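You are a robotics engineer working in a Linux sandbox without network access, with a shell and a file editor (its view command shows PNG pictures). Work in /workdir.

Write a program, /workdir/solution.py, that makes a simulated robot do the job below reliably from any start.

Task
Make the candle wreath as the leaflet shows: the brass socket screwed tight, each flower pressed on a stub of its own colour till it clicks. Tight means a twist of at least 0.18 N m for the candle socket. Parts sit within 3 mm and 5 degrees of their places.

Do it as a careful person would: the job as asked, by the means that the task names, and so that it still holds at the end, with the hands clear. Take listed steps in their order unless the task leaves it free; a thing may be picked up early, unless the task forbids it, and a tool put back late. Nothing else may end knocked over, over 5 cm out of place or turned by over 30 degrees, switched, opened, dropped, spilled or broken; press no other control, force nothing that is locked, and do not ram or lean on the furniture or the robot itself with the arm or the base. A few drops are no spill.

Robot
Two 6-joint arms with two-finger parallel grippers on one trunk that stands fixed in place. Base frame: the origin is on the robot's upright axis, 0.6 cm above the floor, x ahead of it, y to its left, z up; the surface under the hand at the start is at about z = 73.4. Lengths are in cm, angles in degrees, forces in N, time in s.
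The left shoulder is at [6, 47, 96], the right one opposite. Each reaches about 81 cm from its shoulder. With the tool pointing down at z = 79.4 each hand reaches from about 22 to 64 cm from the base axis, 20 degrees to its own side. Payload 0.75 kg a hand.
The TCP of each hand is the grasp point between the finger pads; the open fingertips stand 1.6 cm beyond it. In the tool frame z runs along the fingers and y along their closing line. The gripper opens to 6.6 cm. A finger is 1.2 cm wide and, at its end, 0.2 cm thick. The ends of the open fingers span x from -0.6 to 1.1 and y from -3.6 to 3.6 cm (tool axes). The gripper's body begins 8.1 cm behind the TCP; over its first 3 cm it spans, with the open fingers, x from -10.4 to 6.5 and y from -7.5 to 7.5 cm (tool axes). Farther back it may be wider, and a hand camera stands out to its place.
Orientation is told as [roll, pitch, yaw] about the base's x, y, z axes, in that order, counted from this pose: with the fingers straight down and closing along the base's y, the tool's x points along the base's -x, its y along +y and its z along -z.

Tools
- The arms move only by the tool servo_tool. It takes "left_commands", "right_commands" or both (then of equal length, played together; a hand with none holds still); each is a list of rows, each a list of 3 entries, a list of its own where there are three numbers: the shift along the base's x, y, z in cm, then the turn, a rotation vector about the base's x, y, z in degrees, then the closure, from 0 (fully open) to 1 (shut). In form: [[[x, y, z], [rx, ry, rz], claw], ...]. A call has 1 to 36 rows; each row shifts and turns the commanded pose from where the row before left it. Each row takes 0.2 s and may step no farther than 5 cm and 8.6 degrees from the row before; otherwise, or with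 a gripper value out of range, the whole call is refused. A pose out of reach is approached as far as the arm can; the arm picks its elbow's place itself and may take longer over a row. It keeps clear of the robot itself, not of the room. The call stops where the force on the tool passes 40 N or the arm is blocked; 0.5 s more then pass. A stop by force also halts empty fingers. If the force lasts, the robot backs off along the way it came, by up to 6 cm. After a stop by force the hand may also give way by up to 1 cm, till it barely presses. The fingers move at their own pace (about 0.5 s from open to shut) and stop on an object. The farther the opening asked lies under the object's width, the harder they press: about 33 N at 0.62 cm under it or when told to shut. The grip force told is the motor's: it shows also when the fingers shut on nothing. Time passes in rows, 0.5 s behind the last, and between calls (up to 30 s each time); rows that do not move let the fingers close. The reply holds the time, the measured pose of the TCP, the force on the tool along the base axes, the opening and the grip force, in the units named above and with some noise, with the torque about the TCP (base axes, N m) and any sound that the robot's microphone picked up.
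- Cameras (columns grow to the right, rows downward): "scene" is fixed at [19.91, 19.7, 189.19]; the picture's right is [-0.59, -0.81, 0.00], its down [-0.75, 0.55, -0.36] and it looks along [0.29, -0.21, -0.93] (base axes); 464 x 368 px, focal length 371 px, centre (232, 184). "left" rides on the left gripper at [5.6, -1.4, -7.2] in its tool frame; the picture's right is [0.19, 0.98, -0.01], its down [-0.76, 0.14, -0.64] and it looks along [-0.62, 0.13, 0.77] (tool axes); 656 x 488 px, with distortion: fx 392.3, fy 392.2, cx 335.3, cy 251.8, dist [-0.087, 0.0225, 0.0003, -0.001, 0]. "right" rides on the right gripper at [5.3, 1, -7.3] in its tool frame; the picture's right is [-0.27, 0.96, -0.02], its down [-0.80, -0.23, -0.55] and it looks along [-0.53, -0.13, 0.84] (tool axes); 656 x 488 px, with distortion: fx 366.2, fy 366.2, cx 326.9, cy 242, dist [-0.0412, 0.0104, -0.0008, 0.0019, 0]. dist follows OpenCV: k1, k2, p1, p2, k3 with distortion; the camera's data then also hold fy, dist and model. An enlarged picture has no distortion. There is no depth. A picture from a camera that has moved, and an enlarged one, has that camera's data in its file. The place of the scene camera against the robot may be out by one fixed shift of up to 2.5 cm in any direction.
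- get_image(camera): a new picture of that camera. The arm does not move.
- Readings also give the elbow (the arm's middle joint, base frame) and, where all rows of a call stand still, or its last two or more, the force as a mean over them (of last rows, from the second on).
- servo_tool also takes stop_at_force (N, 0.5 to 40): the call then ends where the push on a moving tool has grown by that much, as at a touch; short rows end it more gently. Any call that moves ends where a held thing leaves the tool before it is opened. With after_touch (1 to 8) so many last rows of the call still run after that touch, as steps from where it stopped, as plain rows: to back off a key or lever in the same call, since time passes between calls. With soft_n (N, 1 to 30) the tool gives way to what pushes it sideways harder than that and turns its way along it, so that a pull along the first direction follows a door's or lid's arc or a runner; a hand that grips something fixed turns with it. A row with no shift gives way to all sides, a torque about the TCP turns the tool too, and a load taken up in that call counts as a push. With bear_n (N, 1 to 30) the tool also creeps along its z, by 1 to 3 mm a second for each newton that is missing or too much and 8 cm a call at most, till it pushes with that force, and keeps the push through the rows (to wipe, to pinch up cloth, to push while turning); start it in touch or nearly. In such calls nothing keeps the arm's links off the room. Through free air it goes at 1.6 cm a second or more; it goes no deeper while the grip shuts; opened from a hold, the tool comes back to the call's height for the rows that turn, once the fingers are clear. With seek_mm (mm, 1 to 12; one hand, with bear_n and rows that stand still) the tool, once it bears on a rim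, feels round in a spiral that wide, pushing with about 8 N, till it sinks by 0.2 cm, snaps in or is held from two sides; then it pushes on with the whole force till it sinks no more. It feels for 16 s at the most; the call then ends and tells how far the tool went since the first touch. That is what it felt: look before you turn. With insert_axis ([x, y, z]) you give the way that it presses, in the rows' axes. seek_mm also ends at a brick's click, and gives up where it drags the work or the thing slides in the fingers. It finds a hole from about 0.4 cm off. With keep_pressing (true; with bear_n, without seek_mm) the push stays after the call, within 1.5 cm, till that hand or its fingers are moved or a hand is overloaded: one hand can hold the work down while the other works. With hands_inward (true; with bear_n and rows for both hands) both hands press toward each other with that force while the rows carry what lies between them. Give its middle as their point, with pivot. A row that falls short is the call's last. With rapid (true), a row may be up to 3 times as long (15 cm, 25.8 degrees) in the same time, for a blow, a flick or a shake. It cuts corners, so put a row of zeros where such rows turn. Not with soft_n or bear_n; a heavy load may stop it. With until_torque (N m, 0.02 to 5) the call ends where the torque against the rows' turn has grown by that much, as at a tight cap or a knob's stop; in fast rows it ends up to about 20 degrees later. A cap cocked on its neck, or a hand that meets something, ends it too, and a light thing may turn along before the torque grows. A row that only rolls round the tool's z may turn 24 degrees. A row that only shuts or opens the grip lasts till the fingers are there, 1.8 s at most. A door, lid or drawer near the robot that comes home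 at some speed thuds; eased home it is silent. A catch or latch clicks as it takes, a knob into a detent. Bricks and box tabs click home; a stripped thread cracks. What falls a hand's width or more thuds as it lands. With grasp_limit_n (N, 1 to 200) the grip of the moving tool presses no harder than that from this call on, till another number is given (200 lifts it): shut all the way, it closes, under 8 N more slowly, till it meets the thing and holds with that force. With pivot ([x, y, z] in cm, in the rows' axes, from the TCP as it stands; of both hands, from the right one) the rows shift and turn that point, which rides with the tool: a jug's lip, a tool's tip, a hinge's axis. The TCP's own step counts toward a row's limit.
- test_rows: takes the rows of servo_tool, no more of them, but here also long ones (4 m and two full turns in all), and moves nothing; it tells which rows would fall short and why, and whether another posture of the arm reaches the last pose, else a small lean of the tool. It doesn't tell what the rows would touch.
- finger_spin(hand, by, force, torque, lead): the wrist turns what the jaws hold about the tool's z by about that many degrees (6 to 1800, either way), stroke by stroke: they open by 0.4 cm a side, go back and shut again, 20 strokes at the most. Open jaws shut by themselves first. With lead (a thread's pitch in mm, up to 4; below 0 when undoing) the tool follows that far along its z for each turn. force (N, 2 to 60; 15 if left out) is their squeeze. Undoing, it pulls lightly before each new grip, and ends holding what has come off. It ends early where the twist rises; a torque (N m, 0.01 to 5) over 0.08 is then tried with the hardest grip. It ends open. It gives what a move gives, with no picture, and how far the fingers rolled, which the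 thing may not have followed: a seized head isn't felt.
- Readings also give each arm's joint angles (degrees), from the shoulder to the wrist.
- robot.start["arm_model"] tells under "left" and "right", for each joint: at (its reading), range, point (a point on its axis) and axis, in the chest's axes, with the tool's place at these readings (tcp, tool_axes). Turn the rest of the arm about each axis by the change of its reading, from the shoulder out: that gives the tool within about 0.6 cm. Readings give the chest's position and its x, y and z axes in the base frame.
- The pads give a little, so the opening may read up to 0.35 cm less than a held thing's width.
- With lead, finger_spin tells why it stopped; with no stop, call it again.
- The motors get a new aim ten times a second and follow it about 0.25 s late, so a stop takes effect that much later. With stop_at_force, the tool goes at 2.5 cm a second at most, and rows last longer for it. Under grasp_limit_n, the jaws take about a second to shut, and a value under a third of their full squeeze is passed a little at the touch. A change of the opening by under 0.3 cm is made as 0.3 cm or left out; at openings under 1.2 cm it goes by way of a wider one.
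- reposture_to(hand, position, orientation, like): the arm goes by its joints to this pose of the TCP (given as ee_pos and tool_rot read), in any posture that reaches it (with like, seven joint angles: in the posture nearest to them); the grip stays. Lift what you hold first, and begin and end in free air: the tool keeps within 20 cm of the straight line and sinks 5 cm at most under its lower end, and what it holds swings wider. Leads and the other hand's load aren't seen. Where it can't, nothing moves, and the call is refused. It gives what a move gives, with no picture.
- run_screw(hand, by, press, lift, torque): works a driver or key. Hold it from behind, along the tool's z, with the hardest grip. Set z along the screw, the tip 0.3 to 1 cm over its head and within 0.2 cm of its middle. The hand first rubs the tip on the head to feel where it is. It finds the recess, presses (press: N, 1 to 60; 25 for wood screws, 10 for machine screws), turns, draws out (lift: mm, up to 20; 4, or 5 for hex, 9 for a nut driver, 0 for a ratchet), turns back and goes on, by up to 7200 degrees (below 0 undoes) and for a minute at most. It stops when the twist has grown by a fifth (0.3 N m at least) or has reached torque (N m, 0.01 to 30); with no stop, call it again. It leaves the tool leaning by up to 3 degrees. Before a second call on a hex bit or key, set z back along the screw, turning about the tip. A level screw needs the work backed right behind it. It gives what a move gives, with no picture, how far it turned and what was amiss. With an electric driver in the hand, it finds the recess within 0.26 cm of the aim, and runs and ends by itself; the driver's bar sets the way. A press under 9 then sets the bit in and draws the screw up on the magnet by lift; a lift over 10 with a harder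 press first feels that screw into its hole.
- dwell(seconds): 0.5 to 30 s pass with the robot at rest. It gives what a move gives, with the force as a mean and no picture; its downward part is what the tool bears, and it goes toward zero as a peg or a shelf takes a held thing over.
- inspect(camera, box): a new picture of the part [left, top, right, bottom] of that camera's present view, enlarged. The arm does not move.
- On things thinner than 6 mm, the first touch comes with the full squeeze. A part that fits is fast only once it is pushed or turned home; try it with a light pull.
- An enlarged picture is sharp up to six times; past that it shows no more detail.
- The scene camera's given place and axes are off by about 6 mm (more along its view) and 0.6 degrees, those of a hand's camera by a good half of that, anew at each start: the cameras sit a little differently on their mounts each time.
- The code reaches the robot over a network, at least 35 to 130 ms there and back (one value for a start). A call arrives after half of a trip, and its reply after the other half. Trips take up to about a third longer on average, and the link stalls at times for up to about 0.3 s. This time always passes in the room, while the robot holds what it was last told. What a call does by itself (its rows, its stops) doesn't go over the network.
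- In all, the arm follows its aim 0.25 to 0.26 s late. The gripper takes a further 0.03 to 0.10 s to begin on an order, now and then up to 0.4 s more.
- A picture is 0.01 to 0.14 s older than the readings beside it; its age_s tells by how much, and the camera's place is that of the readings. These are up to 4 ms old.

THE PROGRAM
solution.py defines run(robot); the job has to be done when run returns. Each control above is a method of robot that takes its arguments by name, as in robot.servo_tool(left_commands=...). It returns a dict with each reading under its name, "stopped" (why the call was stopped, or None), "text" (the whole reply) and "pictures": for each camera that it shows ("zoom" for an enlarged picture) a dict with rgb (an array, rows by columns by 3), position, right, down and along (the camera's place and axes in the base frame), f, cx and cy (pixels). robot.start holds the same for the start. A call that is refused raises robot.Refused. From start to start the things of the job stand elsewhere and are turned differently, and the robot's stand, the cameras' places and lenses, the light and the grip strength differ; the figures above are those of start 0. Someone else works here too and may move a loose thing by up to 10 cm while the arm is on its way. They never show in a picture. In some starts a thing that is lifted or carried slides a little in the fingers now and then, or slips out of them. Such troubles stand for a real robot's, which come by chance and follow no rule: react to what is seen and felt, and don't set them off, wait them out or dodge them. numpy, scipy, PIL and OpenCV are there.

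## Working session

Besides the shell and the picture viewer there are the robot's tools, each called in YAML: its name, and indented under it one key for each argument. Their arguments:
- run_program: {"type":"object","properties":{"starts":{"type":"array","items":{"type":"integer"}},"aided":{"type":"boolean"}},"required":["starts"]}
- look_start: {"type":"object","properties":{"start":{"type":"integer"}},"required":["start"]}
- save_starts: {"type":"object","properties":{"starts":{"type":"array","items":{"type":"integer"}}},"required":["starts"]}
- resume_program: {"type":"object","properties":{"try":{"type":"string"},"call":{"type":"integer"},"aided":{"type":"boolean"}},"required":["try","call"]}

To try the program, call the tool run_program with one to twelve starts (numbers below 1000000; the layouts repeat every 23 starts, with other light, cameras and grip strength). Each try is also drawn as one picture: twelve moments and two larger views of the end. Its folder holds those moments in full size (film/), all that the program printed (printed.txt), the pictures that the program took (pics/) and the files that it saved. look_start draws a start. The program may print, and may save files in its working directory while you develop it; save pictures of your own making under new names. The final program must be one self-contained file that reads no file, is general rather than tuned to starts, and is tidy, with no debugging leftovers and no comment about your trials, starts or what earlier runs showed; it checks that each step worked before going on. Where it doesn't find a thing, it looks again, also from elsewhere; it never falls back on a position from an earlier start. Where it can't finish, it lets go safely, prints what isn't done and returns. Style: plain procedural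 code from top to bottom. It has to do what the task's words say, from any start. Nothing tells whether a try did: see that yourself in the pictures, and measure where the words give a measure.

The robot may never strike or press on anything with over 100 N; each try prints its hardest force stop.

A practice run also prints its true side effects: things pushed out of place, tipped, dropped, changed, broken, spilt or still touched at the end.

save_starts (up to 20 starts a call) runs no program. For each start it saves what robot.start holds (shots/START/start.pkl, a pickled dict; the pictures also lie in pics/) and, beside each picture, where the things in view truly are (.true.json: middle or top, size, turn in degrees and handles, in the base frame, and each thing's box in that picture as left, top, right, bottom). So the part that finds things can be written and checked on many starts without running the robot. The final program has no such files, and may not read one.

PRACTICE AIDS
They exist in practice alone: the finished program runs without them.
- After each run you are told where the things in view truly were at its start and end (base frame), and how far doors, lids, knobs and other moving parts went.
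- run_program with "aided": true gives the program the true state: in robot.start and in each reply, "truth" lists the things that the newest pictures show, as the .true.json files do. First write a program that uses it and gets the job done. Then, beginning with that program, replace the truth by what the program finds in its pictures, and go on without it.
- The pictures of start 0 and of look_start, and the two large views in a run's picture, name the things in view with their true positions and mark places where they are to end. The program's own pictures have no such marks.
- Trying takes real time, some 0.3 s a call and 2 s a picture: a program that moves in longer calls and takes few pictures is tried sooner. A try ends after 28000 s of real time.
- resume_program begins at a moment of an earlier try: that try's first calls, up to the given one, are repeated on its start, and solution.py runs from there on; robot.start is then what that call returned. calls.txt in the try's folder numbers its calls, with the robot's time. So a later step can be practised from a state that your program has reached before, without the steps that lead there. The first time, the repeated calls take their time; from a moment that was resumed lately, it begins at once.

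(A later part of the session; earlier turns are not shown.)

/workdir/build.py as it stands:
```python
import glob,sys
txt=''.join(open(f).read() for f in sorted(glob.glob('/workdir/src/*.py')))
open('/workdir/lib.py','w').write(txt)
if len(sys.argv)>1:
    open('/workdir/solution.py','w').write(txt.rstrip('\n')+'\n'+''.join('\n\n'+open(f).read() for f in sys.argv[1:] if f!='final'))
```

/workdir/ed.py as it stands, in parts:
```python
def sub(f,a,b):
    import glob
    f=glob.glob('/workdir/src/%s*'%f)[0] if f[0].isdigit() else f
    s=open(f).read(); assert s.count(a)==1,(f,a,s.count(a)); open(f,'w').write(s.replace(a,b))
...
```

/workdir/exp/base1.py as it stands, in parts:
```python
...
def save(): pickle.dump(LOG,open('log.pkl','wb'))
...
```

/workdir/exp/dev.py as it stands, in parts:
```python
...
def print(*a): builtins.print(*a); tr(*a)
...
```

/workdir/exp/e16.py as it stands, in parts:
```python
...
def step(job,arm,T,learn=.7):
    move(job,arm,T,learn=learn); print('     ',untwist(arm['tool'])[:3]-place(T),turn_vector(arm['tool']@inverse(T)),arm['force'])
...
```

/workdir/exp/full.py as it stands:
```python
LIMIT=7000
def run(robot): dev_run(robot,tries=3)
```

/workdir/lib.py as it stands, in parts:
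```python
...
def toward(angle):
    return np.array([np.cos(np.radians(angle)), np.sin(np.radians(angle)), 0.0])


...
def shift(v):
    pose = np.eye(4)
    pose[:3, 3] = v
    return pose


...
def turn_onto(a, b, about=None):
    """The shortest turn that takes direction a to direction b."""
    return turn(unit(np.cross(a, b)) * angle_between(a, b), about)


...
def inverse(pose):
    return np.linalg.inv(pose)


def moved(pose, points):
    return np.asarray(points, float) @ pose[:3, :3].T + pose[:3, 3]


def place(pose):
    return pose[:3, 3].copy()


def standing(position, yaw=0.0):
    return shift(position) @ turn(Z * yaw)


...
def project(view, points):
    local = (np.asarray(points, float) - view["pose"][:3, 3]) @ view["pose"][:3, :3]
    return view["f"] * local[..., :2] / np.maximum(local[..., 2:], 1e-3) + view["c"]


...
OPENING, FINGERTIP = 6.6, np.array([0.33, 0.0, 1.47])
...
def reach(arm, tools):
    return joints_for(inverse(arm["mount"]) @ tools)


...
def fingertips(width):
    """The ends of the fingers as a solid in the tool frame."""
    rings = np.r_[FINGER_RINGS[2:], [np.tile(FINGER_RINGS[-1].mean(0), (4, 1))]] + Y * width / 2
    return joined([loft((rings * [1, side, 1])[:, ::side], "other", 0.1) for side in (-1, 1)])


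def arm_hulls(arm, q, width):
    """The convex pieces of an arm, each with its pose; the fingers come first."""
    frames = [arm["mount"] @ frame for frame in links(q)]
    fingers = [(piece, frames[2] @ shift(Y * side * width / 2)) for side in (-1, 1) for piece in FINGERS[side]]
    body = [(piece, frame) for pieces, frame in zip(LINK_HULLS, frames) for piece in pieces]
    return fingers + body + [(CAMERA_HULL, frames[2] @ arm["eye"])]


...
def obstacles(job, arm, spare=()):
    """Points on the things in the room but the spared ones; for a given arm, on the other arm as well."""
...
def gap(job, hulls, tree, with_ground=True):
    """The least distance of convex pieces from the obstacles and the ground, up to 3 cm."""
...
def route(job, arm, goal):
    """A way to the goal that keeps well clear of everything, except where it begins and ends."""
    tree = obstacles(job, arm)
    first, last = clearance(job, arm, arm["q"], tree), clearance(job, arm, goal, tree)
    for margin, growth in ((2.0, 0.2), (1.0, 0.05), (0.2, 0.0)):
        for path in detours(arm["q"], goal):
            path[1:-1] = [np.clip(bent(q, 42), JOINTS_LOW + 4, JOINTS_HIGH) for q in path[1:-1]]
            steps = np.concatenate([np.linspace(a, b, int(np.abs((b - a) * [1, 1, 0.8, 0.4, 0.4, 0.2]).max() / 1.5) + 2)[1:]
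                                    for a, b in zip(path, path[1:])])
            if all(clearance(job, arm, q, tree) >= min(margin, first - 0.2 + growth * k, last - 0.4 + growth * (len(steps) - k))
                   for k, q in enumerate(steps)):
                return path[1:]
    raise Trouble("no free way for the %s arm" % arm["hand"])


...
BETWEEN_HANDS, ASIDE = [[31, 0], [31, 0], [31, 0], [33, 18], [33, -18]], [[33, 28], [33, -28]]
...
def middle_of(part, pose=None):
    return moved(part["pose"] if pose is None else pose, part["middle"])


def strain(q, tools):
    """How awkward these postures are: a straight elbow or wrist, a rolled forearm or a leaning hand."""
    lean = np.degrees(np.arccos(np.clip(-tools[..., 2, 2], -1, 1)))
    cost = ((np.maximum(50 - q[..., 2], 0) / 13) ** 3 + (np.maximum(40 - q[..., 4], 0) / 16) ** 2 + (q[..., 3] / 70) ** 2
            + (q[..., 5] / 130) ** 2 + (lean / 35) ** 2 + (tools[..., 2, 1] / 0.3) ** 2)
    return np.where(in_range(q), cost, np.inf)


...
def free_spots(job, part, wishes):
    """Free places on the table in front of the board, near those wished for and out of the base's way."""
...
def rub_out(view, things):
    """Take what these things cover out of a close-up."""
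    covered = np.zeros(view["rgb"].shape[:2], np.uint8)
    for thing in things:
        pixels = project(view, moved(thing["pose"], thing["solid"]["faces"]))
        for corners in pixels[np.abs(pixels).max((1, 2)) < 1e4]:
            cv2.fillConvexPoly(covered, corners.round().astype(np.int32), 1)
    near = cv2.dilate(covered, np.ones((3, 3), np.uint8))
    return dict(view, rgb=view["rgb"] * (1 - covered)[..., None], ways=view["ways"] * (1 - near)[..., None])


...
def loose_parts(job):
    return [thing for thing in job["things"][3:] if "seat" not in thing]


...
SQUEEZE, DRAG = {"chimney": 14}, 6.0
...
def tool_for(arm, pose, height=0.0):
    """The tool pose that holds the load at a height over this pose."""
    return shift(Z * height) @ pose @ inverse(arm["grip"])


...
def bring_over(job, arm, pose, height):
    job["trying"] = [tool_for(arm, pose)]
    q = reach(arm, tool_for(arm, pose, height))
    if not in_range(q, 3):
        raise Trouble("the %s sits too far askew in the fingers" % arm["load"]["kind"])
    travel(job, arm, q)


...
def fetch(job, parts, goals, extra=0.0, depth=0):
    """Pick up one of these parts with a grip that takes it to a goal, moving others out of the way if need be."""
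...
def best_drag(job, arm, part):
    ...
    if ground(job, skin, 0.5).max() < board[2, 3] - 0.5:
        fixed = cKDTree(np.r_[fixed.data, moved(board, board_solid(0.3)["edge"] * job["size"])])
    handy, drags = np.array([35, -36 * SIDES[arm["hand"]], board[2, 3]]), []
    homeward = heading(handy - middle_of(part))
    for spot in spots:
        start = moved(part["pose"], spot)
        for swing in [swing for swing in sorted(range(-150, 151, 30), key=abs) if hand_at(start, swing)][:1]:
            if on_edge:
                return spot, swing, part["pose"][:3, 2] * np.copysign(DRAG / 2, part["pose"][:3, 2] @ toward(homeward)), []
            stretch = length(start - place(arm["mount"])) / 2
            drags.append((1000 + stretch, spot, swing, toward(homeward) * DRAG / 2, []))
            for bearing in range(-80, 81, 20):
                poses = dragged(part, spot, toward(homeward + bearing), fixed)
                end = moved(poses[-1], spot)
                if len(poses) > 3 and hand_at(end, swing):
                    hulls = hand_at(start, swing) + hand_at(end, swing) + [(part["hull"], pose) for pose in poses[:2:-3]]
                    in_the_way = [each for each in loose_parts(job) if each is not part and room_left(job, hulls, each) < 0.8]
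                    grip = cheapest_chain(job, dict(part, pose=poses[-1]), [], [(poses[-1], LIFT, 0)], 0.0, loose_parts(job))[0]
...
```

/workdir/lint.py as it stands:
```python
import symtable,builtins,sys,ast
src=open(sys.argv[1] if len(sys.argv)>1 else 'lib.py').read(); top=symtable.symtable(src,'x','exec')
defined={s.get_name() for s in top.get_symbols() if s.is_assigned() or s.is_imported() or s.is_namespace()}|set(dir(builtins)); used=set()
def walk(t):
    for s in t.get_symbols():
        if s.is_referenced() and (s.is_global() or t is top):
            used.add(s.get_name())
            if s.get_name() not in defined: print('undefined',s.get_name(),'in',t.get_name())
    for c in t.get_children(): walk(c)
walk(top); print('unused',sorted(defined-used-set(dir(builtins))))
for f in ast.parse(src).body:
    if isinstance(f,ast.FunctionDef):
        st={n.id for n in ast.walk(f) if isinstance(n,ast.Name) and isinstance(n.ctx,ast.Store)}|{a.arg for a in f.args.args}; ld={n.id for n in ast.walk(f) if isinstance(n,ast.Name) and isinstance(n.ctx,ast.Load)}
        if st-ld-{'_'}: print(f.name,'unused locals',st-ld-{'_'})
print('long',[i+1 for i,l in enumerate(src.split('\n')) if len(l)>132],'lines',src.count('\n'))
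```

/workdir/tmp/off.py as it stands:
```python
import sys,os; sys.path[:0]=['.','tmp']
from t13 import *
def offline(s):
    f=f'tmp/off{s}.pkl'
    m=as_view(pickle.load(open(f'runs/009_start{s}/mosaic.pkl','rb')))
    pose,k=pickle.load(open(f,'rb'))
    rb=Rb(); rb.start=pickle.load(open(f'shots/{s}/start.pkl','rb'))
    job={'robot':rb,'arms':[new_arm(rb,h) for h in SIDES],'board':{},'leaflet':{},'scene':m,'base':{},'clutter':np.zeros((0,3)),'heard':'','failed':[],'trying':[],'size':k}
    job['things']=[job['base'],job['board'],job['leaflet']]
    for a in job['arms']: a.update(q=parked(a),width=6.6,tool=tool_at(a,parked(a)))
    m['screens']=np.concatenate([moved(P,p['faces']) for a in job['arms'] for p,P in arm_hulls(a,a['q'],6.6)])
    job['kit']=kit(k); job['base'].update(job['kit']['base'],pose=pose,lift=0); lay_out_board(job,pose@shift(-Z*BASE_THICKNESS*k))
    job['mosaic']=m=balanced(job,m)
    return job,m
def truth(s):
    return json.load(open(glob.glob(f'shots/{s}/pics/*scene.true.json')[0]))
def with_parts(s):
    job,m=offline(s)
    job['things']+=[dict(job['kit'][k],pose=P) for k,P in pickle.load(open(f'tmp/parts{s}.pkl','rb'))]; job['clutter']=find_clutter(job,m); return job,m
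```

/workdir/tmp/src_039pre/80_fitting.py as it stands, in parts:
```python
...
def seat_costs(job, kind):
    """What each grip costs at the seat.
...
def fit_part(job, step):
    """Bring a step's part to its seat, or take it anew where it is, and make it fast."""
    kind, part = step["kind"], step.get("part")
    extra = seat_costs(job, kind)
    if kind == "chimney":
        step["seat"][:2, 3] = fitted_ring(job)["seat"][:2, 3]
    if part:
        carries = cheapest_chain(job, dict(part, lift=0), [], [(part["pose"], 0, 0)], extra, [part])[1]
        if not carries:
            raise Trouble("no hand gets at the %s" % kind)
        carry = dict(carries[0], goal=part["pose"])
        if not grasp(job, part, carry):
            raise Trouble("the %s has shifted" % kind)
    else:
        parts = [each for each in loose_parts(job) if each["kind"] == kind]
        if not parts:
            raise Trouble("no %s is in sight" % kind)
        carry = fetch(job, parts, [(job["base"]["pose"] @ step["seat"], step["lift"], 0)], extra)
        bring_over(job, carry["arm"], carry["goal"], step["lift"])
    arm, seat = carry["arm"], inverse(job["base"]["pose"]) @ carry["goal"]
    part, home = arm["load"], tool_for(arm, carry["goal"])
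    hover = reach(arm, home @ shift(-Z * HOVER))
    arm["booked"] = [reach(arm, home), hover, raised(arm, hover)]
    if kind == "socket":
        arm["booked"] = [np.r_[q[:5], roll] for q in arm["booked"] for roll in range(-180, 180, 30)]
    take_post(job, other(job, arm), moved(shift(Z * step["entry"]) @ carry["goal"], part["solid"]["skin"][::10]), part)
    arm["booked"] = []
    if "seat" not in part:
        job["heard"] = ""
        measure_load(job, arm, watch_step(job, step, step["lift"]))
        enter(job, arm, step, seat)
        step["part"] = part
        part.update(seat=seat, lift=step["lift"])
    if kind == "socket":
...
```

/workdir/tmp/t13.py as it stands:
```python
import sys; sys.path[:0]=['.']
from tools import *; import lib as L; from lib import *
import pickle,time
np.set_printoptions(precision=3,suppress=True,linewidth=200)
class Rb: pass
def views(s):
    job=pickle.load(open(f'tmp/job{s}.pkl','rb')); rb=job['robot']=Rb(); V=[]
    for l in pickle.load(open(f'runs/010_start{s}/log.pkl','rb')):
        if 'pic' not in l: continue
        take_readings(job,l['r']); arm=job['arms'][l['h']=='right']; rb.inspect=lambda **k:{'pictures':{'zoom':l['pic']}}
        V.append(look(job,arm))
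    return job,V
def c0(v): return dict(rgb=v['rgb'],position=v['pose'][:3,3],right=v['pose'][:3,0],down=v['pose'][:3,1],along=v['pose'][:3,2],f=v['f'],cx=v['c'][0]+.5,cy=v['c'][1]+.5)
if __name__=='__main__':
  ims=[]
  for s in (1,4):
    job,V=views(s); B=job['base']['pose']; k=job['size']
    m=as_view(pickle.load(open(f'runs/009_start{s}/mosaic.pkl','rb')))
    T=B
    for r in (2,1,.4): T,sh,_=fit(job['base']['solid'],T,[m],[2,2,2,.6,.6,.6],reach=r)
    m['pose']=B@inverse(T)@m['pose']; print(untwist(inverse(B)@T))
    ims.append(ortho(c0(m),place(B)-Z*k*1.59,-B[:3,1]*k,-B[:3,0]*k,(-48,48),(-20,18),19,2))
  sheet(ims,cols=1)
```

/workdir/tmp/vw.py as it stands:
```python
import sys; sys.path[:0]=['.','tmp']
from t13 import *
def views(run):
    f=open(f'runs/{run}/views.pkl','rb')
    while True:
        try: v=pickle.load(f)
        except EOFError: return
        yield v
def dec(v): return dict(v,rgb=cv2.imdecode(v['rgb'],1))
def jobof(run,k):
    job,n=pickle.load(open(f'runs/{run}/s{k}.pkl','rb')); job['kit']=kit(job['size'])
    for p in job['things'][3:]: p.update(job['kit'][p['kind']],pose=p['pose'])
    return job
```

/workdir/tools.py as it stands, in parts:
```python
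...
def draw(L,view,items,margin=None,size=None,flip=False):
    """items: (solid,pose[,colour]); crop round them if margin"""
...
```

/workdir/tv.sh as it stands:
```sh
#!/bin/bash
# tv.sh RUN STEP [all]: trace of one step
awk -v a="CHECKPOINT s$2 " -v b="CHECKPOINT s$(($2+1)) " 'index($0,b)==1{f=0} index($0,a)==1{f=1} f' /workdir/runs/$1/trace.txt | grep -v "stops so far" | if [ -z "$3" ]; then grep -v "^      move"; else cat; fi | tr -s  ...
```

View /workdir/runs/039_start77/film.png

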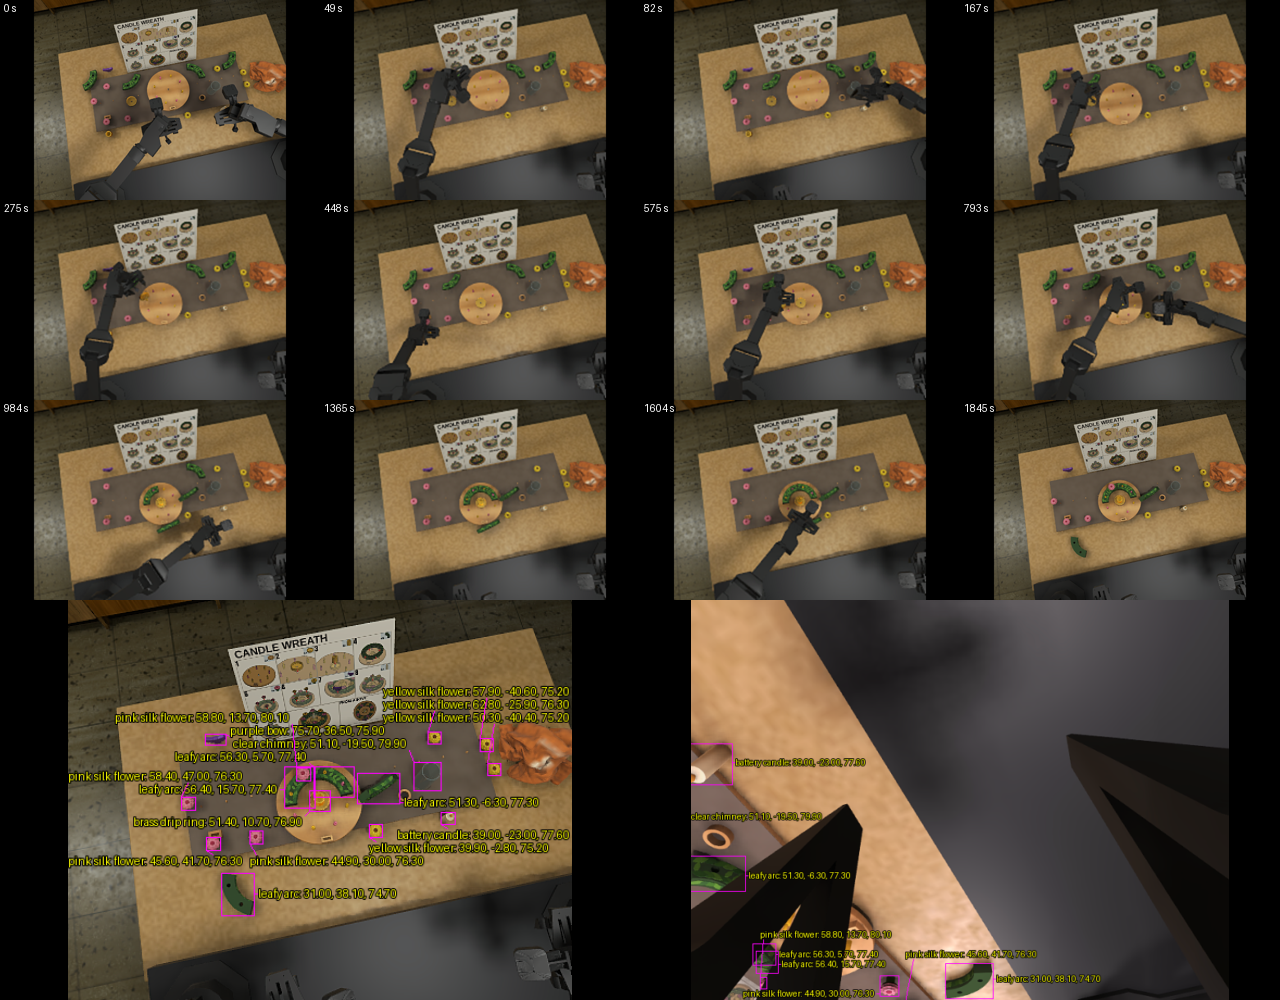

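```bash
cd /workdir && grep -vE "^      (move|push)" runs/039_start77/trace.txt | tr -s ' ' | cut -c1-150 | sed -n '/too deep/,$p' | head -42; cat > tmp/t64.py <<'E'
from off import *
job,m=with_parts(5)
im=draw(L,m,[(p['solid'],p['pose'],(0,255,255)) for p in loose_parts(job) if p['kind'] in('chimney','yellow flower')])
Image.fromarray(im[350:1350,250:1800]).save('tmp/a.png')
E
python3 tmp/t64.py
```

```text
Trying again: the arc sits too deep in the fingers
 #1101 unload left
Trying again: there is no place to put the arc down
 #1101 unload left
Trying again: there is no place to put the arc down
 #1101 unload left
Trying again: there is no place to put the arc down
FAILED 4 the arc could not be fitted
 #1101 unload left
The hands are not clear yet: there is no place to put the arc down
 #1101 unload left
The hands are not clear yet: there is no place to put the arc down
 #1101 unload left
The hands are not clear yet: there is no place to put the arc down
 #1115 survey
CHECKPOINT s5 1127 t 1783.7
STEP arc
 #1127 grasp arc left wide 5.6
 #1128 heard: thud
 fit[21] arc [-1.12 -0.28 0.16 -0.07 0.14 -6.45] [0.19] at [-18.37 36.7 33.84] tilt 9.2 w [5.63]
Trying again: the arc is not where it was
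 #1129 unload left
Trying again: there is no place to put the arc down
 #1129 unload left
Trying again: there is no place to put the arc down
 #1129 unload left
Trying again: there is no place to put the arc down
FAILED 5 the arc could not be fitted
 #1129 unload left
The hands are not clear yet: there is no place to put the arc down
 #1129 unload left
The hands are not clear yet: there is no place to put the arc down
 #1129 unload left
The hands are not clear yet: there is no place to put the arc down
 #1143 survey
CHECKPOINT s6 1143 t 1789.8
STEP pink flower
 #1143 grasp pink flower left wide 5.9
 fit[22] pink flower [-0.03 -0.11 0.14 0.01 -0.13 0. ] [0.56] at [13.72 28.17 -1.4 ] tilt 0.1 w [5.94]
 fit[23] pink flower [-0.02 0. 0. -0.04 -0.05 -0. ] [0.55 0.58] at [13.7 28.17 -1.4 ] tilt 0.2 w [5.94]
 jaws 2.83 tw before 0.0
 q [-8. 48. 72. -4. 38. 9.] lean 23 w 2.83 True
```

View /workdir/tmp/a.png

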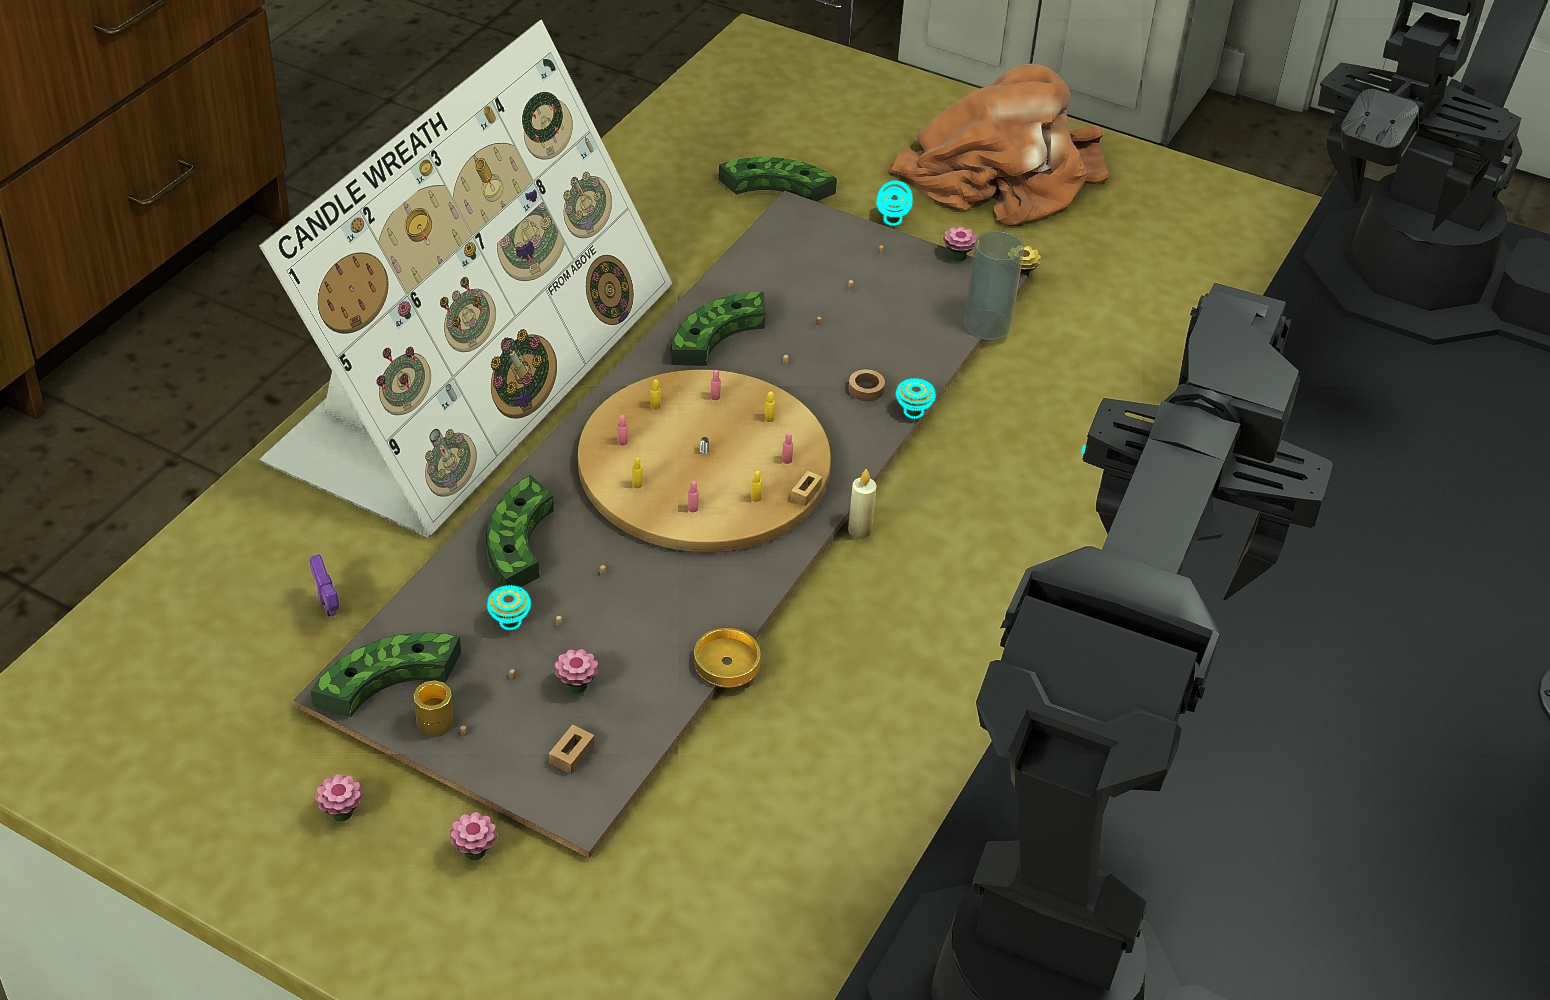

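```bash
cd /workdir && cat > tmp/t65.py <<'E'
from vw import *
job=jobof('039_start77',5); arm=job['arms'][0]; part=arm['load']
print(part['pose'],arm['grip'],job['board']['pose'][:3,3],place(job['berth']),place(job['base']['pose']),len(job['clutter']))
print(free_spots(job,part,BETWEEN_HANDS))
tree=obstacles(job,arm)
down = part["pose"][:3, :3] @ -max((rest @ like for rest in part["rests"] for like in part["likes"]),key=lambda rest: rest[2, :3] @ part["pose"][2, :3])[2, :3]
for pose in (turn_onto(down, -Z) @ part["pose"], turn_onto(arm["tool"][:3, 2], -Z) @ part["pose"]):
    pose = shift(-middle_of(part, pose) * [1, 1, 0] - Z * moved(pose, part["solid"]["skin"])[:, 2].min()) @ pose
    poses = np.array([standing(spot, yaw) @ pose for spot in free_spots(job, part, BETWEEN_HANDS) for yaw in range(0, 360, 15)])
    tools = poses.reshape(-1, 4, 4) @ inverse(arm["grip"])
    cost = strain(reach(arm, tools), tools)
    print(np.sort(cost)[:5],[gap(job, arm_hulls(arm, reach(arm, tools[i]), OPENING), tree) for i in np.argsort(cost)[:5]])
E
python3 tmp/t65.py; ./tv.sh 039_start77 4 all | sed -n '/enter left/,/too deep/p' | cut -c1-150
```

```text
[[ -0.399  -0.914   0.065  33.069]
 [  0.915  -0.393   0.093  45.439]
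 [ -0.06    0.097   0.993 101.803]
 [  0.      0.      0.      1.   ]] [[ 0.356  0.919  0.169  3.193]
 [ 0.925 -0.373  0.075 -0.48 ]
 [ 0.132  0.13  -0.983  0.315]
 [ 0.     0.     0.     1.   ]] [56.52   4.094 74.614] [49.725 10.514 76.155] [51.302 10.321 76.155] 1777
[array([29.   ,  2.   , 73.573]), array([28.   , -3.   , 73.573]), array([ 30.   , -13.   ,  73.573]), array([29.   , 21.   , 73.573]), array([ 29.   , -18.   ,  73.573])]
[0.16  0.164 0.165 0.168 0.175] [np.float64(-1.9263226397463455), np.float64(-1.9263226397463455), np.float64(-1.9263226397463598), np.float64(-1.9263226397463455), np.float64(-1.926322639746374)]
[0.001 0.004 0.007 0.017 0.019] [np.float64(-0.41176615073126754), np.float64(-0.41176615073125333), np.float64(-0.41176615073125333), np.float64(-0.4117661507312249), np.float64(-0.41176615073129597)]
 #1077 enter left arc
 move z81.99 [.11 -.1 .33] [.3 -.2 .2] [.4 -.9 2.2]
 move z81.49 [.05 -.05 .28] [0. -.2 -.2] [3. -2. 8.8]
 move z81.19 [.09 -.09 .57] [-.5 -.1 -.1] [.3 .2 14.]
 move z80.99 [.22 -.15 .76] [-.7 -.6 -.1] [-.2 1.2 20.6]
 move* z80.54 [.31 -.22 1.17] [-.8 -.9 -.1] [-5.4 4.1 27.]
 base #1084 [.76 .7 .76 .7] [.06 -.01 .06] [[-.04 0.  -.07] [.02 -.01 .02]]
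 fit[13] arc [.05 -.03 -.04 -.18 .07 -1.24] [.8 .79] at [-6.76 5.06 3.46] tilt .9 w [3.56]
 fit[15] arc [0. -0. -0. -0. -0. -0.] [.8 .79] at [-6.76 5.06 3.46] tilt .9 w [3.56]
 move* z83.51 [-.4 .19 -1.37] [.6 .8 -.1] [1.6 -1.4 -4.5]
 move z81.94 [-.06 -.07 -.24] [-0. -0. .6] [-4.7 2.6 12.9]
 base #1088 [.75 .71 .75 .71] [-.02 -0. -.03] [[-.05 .01 -.08] [.01 0.  -0.]]
 fit[15] arc [.01 -0. -.02 .06 -.11 -.18] [.8 .79] at [-7.07 5.25 3.47] tilt .1 w [3.56]
 fit[17] arc [-0. 0. 0. 0. 0. 0.] [.8 .79] at [-7.07 5.25 3.47] tilt .1 w [3.56]
 move z81.42 [.02 -.13 .28] [-.1 -.2 .3] [-8. 4.4 16.]
 move z81.12 [.11 -.17 .57] [-.3 -.5 -.7] [-4.5 2.7 22.8]
 move z80.92 [.16 -.2 .76] [-.7 -.4 -.5] [-6.3 3.1 27.1]
 move* z80.47 [.36 -.19 .45] [-.6 -.8 -.6] [-4.4 3.9 28.1]
 move* z80.17 [.45 -.19 .43] [-.7 -.9 -.6] [-5.2 3.1 26.7]
 move* z79.87 [.47 -.17 .27] [-.4 -1. -.6] [-3.4 2.4 26.6]
 base #1096 [.67 .73 .67 .73] [.04 -.03 -.05] [[-.06 -.03 -.08] [.02 -.01 0.]]
 fit[17] arc [.03 -.11 -.42 6.42 -1.43 -1.59] [.8 .79] at [-6.81 5.01 3.39] tilt 7.2 w [3.42]
 fit[19] arc [0. -0. -0. .02 -.01 -.02] [.8 .79] at [-6.81 5.01 3.39] tilt 7.3 w [3.42]
 move* z81.95 [-.49 .45 -1.75] [1.4 1.2 -.2] [-1.2 .9 -2.]
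 move z80.40 [-.16 .28 -.93] [.7 .7 .2] [-10.8 7.1 16.]
 base #1100 [.68 .7 .68 .7] [-.02 -0. .05] [[-.09 0.  -0.] [-0.  -.01 .01]]
 fit[19] arc [.03 .09 .04 .26 -.08 -2.48] [.69 .8] at [-7.16 5.53 3.5] tilt 1.1 w [3.25]
 fit[21] arc [0. 0. -0. -.01 0. -0.] [.69 .8] at [-7.16 5.53 3.5] tilt 1.1 w [3.25]
Trying again: the arc sits too deep in the fingers
```

```bash
cd /workdir && cat > tmp/e3.py <<'E'
import sys; sys.path.insert(0,'.')
from ed import *
sub('80','''    kind, part = step["kind"], step.get("part")
    extra = seat_costs(job, kind)
''','''    kind, part, planned = step["kind"], step.get("part"), job["base"]["pose"]
    extra = seat_costs(job, kind)
''')
sub('80','''        carry = fetch(job, parts, [(job["base"]["pose"] @ step["seat"], step["lift"], 0)], extra)
        bring_over(job, carry["arm"], carry["goal"], step["lift"])
    arm, seat = carry["arm"], inverse(job["base"]["pose"]) @ carry["goal"]
    part, home = arm["load"], tool_for(arm, carry["goal"])
''','''        carry = fetch(job, parts, [(planned @ step["seat"], step["lift"], 0)], extra)
    arm, seat = carry["arm"], inverse(planned) @ carry["goal"]
    part, goal = arm["load"], job["base"]["pose"] @ seat
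    if "seat" not in part:
        bring_over(job, arm, goal, step["lift"])
    home = tool_for(arm, goal)
''')
sub('80','''moved(shift(Z * step["entry"]) @ carry["goal"], part''','''moved(shift(Z * step["entry"]) @ goal, part''')
sub('70','''        pose = shift(-middle_of(part, pose) * [1, 1, 0] - Z * moved(pose, part["solid"]["skin"])[:, 2].min()) @ pose
''','''        pose = shift(-middle_of(part, pose) * [1, 1, 0] - Z * moved(pose, held)[:, 2].min()) @ pose
''')
sub('70','''    tree = obstacles(job, arm)
    for pose in (turn_onto(down''','''    tree = obstacles(job, arm)
    held = np.r_[part["solid"]["skin"], moved(inverse(arm["grip"]), fingertips(OPENING)["edge"])]
    for pose in (turn_onto(down''')
sub('70','''                return spot, swing, part["pose"][:3, 2] * np.copysign(DRAG / 2, part["pose"][:3, 2] @ toward(homeward)), []
''','''                ways = np.outer([-DRAG / 2, DRAG / 2], part["pose"][:3, 2] * [1, 1, 0])
                return spot, swing, ways[obstacles(job, None, [part]).query(skin + ways[:, None])[0].mean(1).argmax()], []
''')
sub('62','''    """Take what these things cover out of a close-up."""
    covered = np.zeros(view["rgb"].shape[:2], np.uint8)
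    for thing in things:
        pixels = project(view, moved(thing["pose"], thing["solid"]["faces"]))
''','''    """Take what the arms and these things cover out of a close-up."""
    covered = np.zeros(view["rgb"].shape[:2], np.uint8)
    for faces in [view["screens"]] + [moved(thing["pose"], thing["solid"]["faces"]) for thing in things]:
        pixels = project(view, faces)
''')
E
grep -c "planned = step" src/80_fitting.py; python3 tmp/e3.py && python3 build.py
(python3 -u tmp/t25.py 5 1 8 9 > tmp/o25.txt 2>&1 &) ; python3 tmp/t25.py 10 7 2 3; sleep 20; cat tmp/o25.txt
```

```text
0
10 17 78s ar0.92 TILT17/14 ar0.88 TILT4/0 ar0.88 ar0.83 TILT5/0 Z-0.6 bo0.91 ca0.97 ch0.85 Z0.7 pi0.83 pi0.78 pi0.77 pi0.77 BAD[37. 47. 76.] ri0.90 so0.90 ye0.73 ye0.70 ye0.67 ye0.57
7 17 71s ar0.99 ar0.97 ar0.97 ar0.96 bo0.78 ca0.71 ch0.89 pi0.75 pi0.75 pi0.75 pi0.75 Z1.0 ri1.02 so0.97 ye0.77 ye0.75 ye0.75 ye0.74
2 17 61s ar0.98 ar0.93 TILT0/10 ar0.92 TILT11/8 ar0.92 bo0.65 ca0.94 ch0.87 pi0.78 pi0.76 pi0.74 pi0.73 ri1.01 so0.90 ye0.77 ye0.72 ye0.72 ye0.68
3 17 84s ar1.00 ar0.98 ar0.95 ar0.93 bo0.67 ca0.93 ch0.95 pi0.81 pi0.75 pi0.75 pi0.74 ri1.02 so0.82 ye0.74 ye0.70 ye0.69 ye0.68
5 17 88s ar0.97 ar0.96 ar0.90 ar0.87 bo0.80 ca0.93 ch0.80 pi0.83 Z-0.6 pi0.76 pi0.74 pi0.72 ri0.99 so0.93 ye0.75 ye0.73 ye0.73 ye0.41 TILT60/0
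1 17 72s ar0.98 ar0.96 ar0.96 ar0.87 bo0.56 ca0.74 ch0.84 pi0.80 pi0.79 pi0.79 Z-0.4 pi0.76 ri0.97 so0.88 ye0.80 ye0.78 ye0.73 Z-0.4 ye0.69
8 17 70s ar0.99 ar0.98 Z-0.8 ar0.94 ar0.93 bo0.72 ca0.96 ch0.86 pi0.76 pi0.71 pi0.69 pi0.49 ri1.00 so0.95 ye0.72 ye0.70 ye0.65 ye0.62
9 17 76s ar0.96 ar0.96 ar0.95 ar0.94 bo0.84 ca0.90 ch0.89 pi0.83 pi0.78 pi0.77 pi0.76 ri1.00 so0.89 ye0.71 ye0.68 ye0.58 ye0.56
```

```bash
cd /workdir && cp -r src tmp/src_040 && printf 'LIMIT=10000\ndef run(robot): dev_run(robot,tries=5)\n' > exp/full.py && python3 build.py final && python3 lint.py; python3 build.py exp/dev.py exp/trace.py exp/full.py && tail -3 solution.py
```

```text
unused ['run']
long [] lines 2110

LIMIT=10000
def run(robot): dev_run(robot,tries=5)
```

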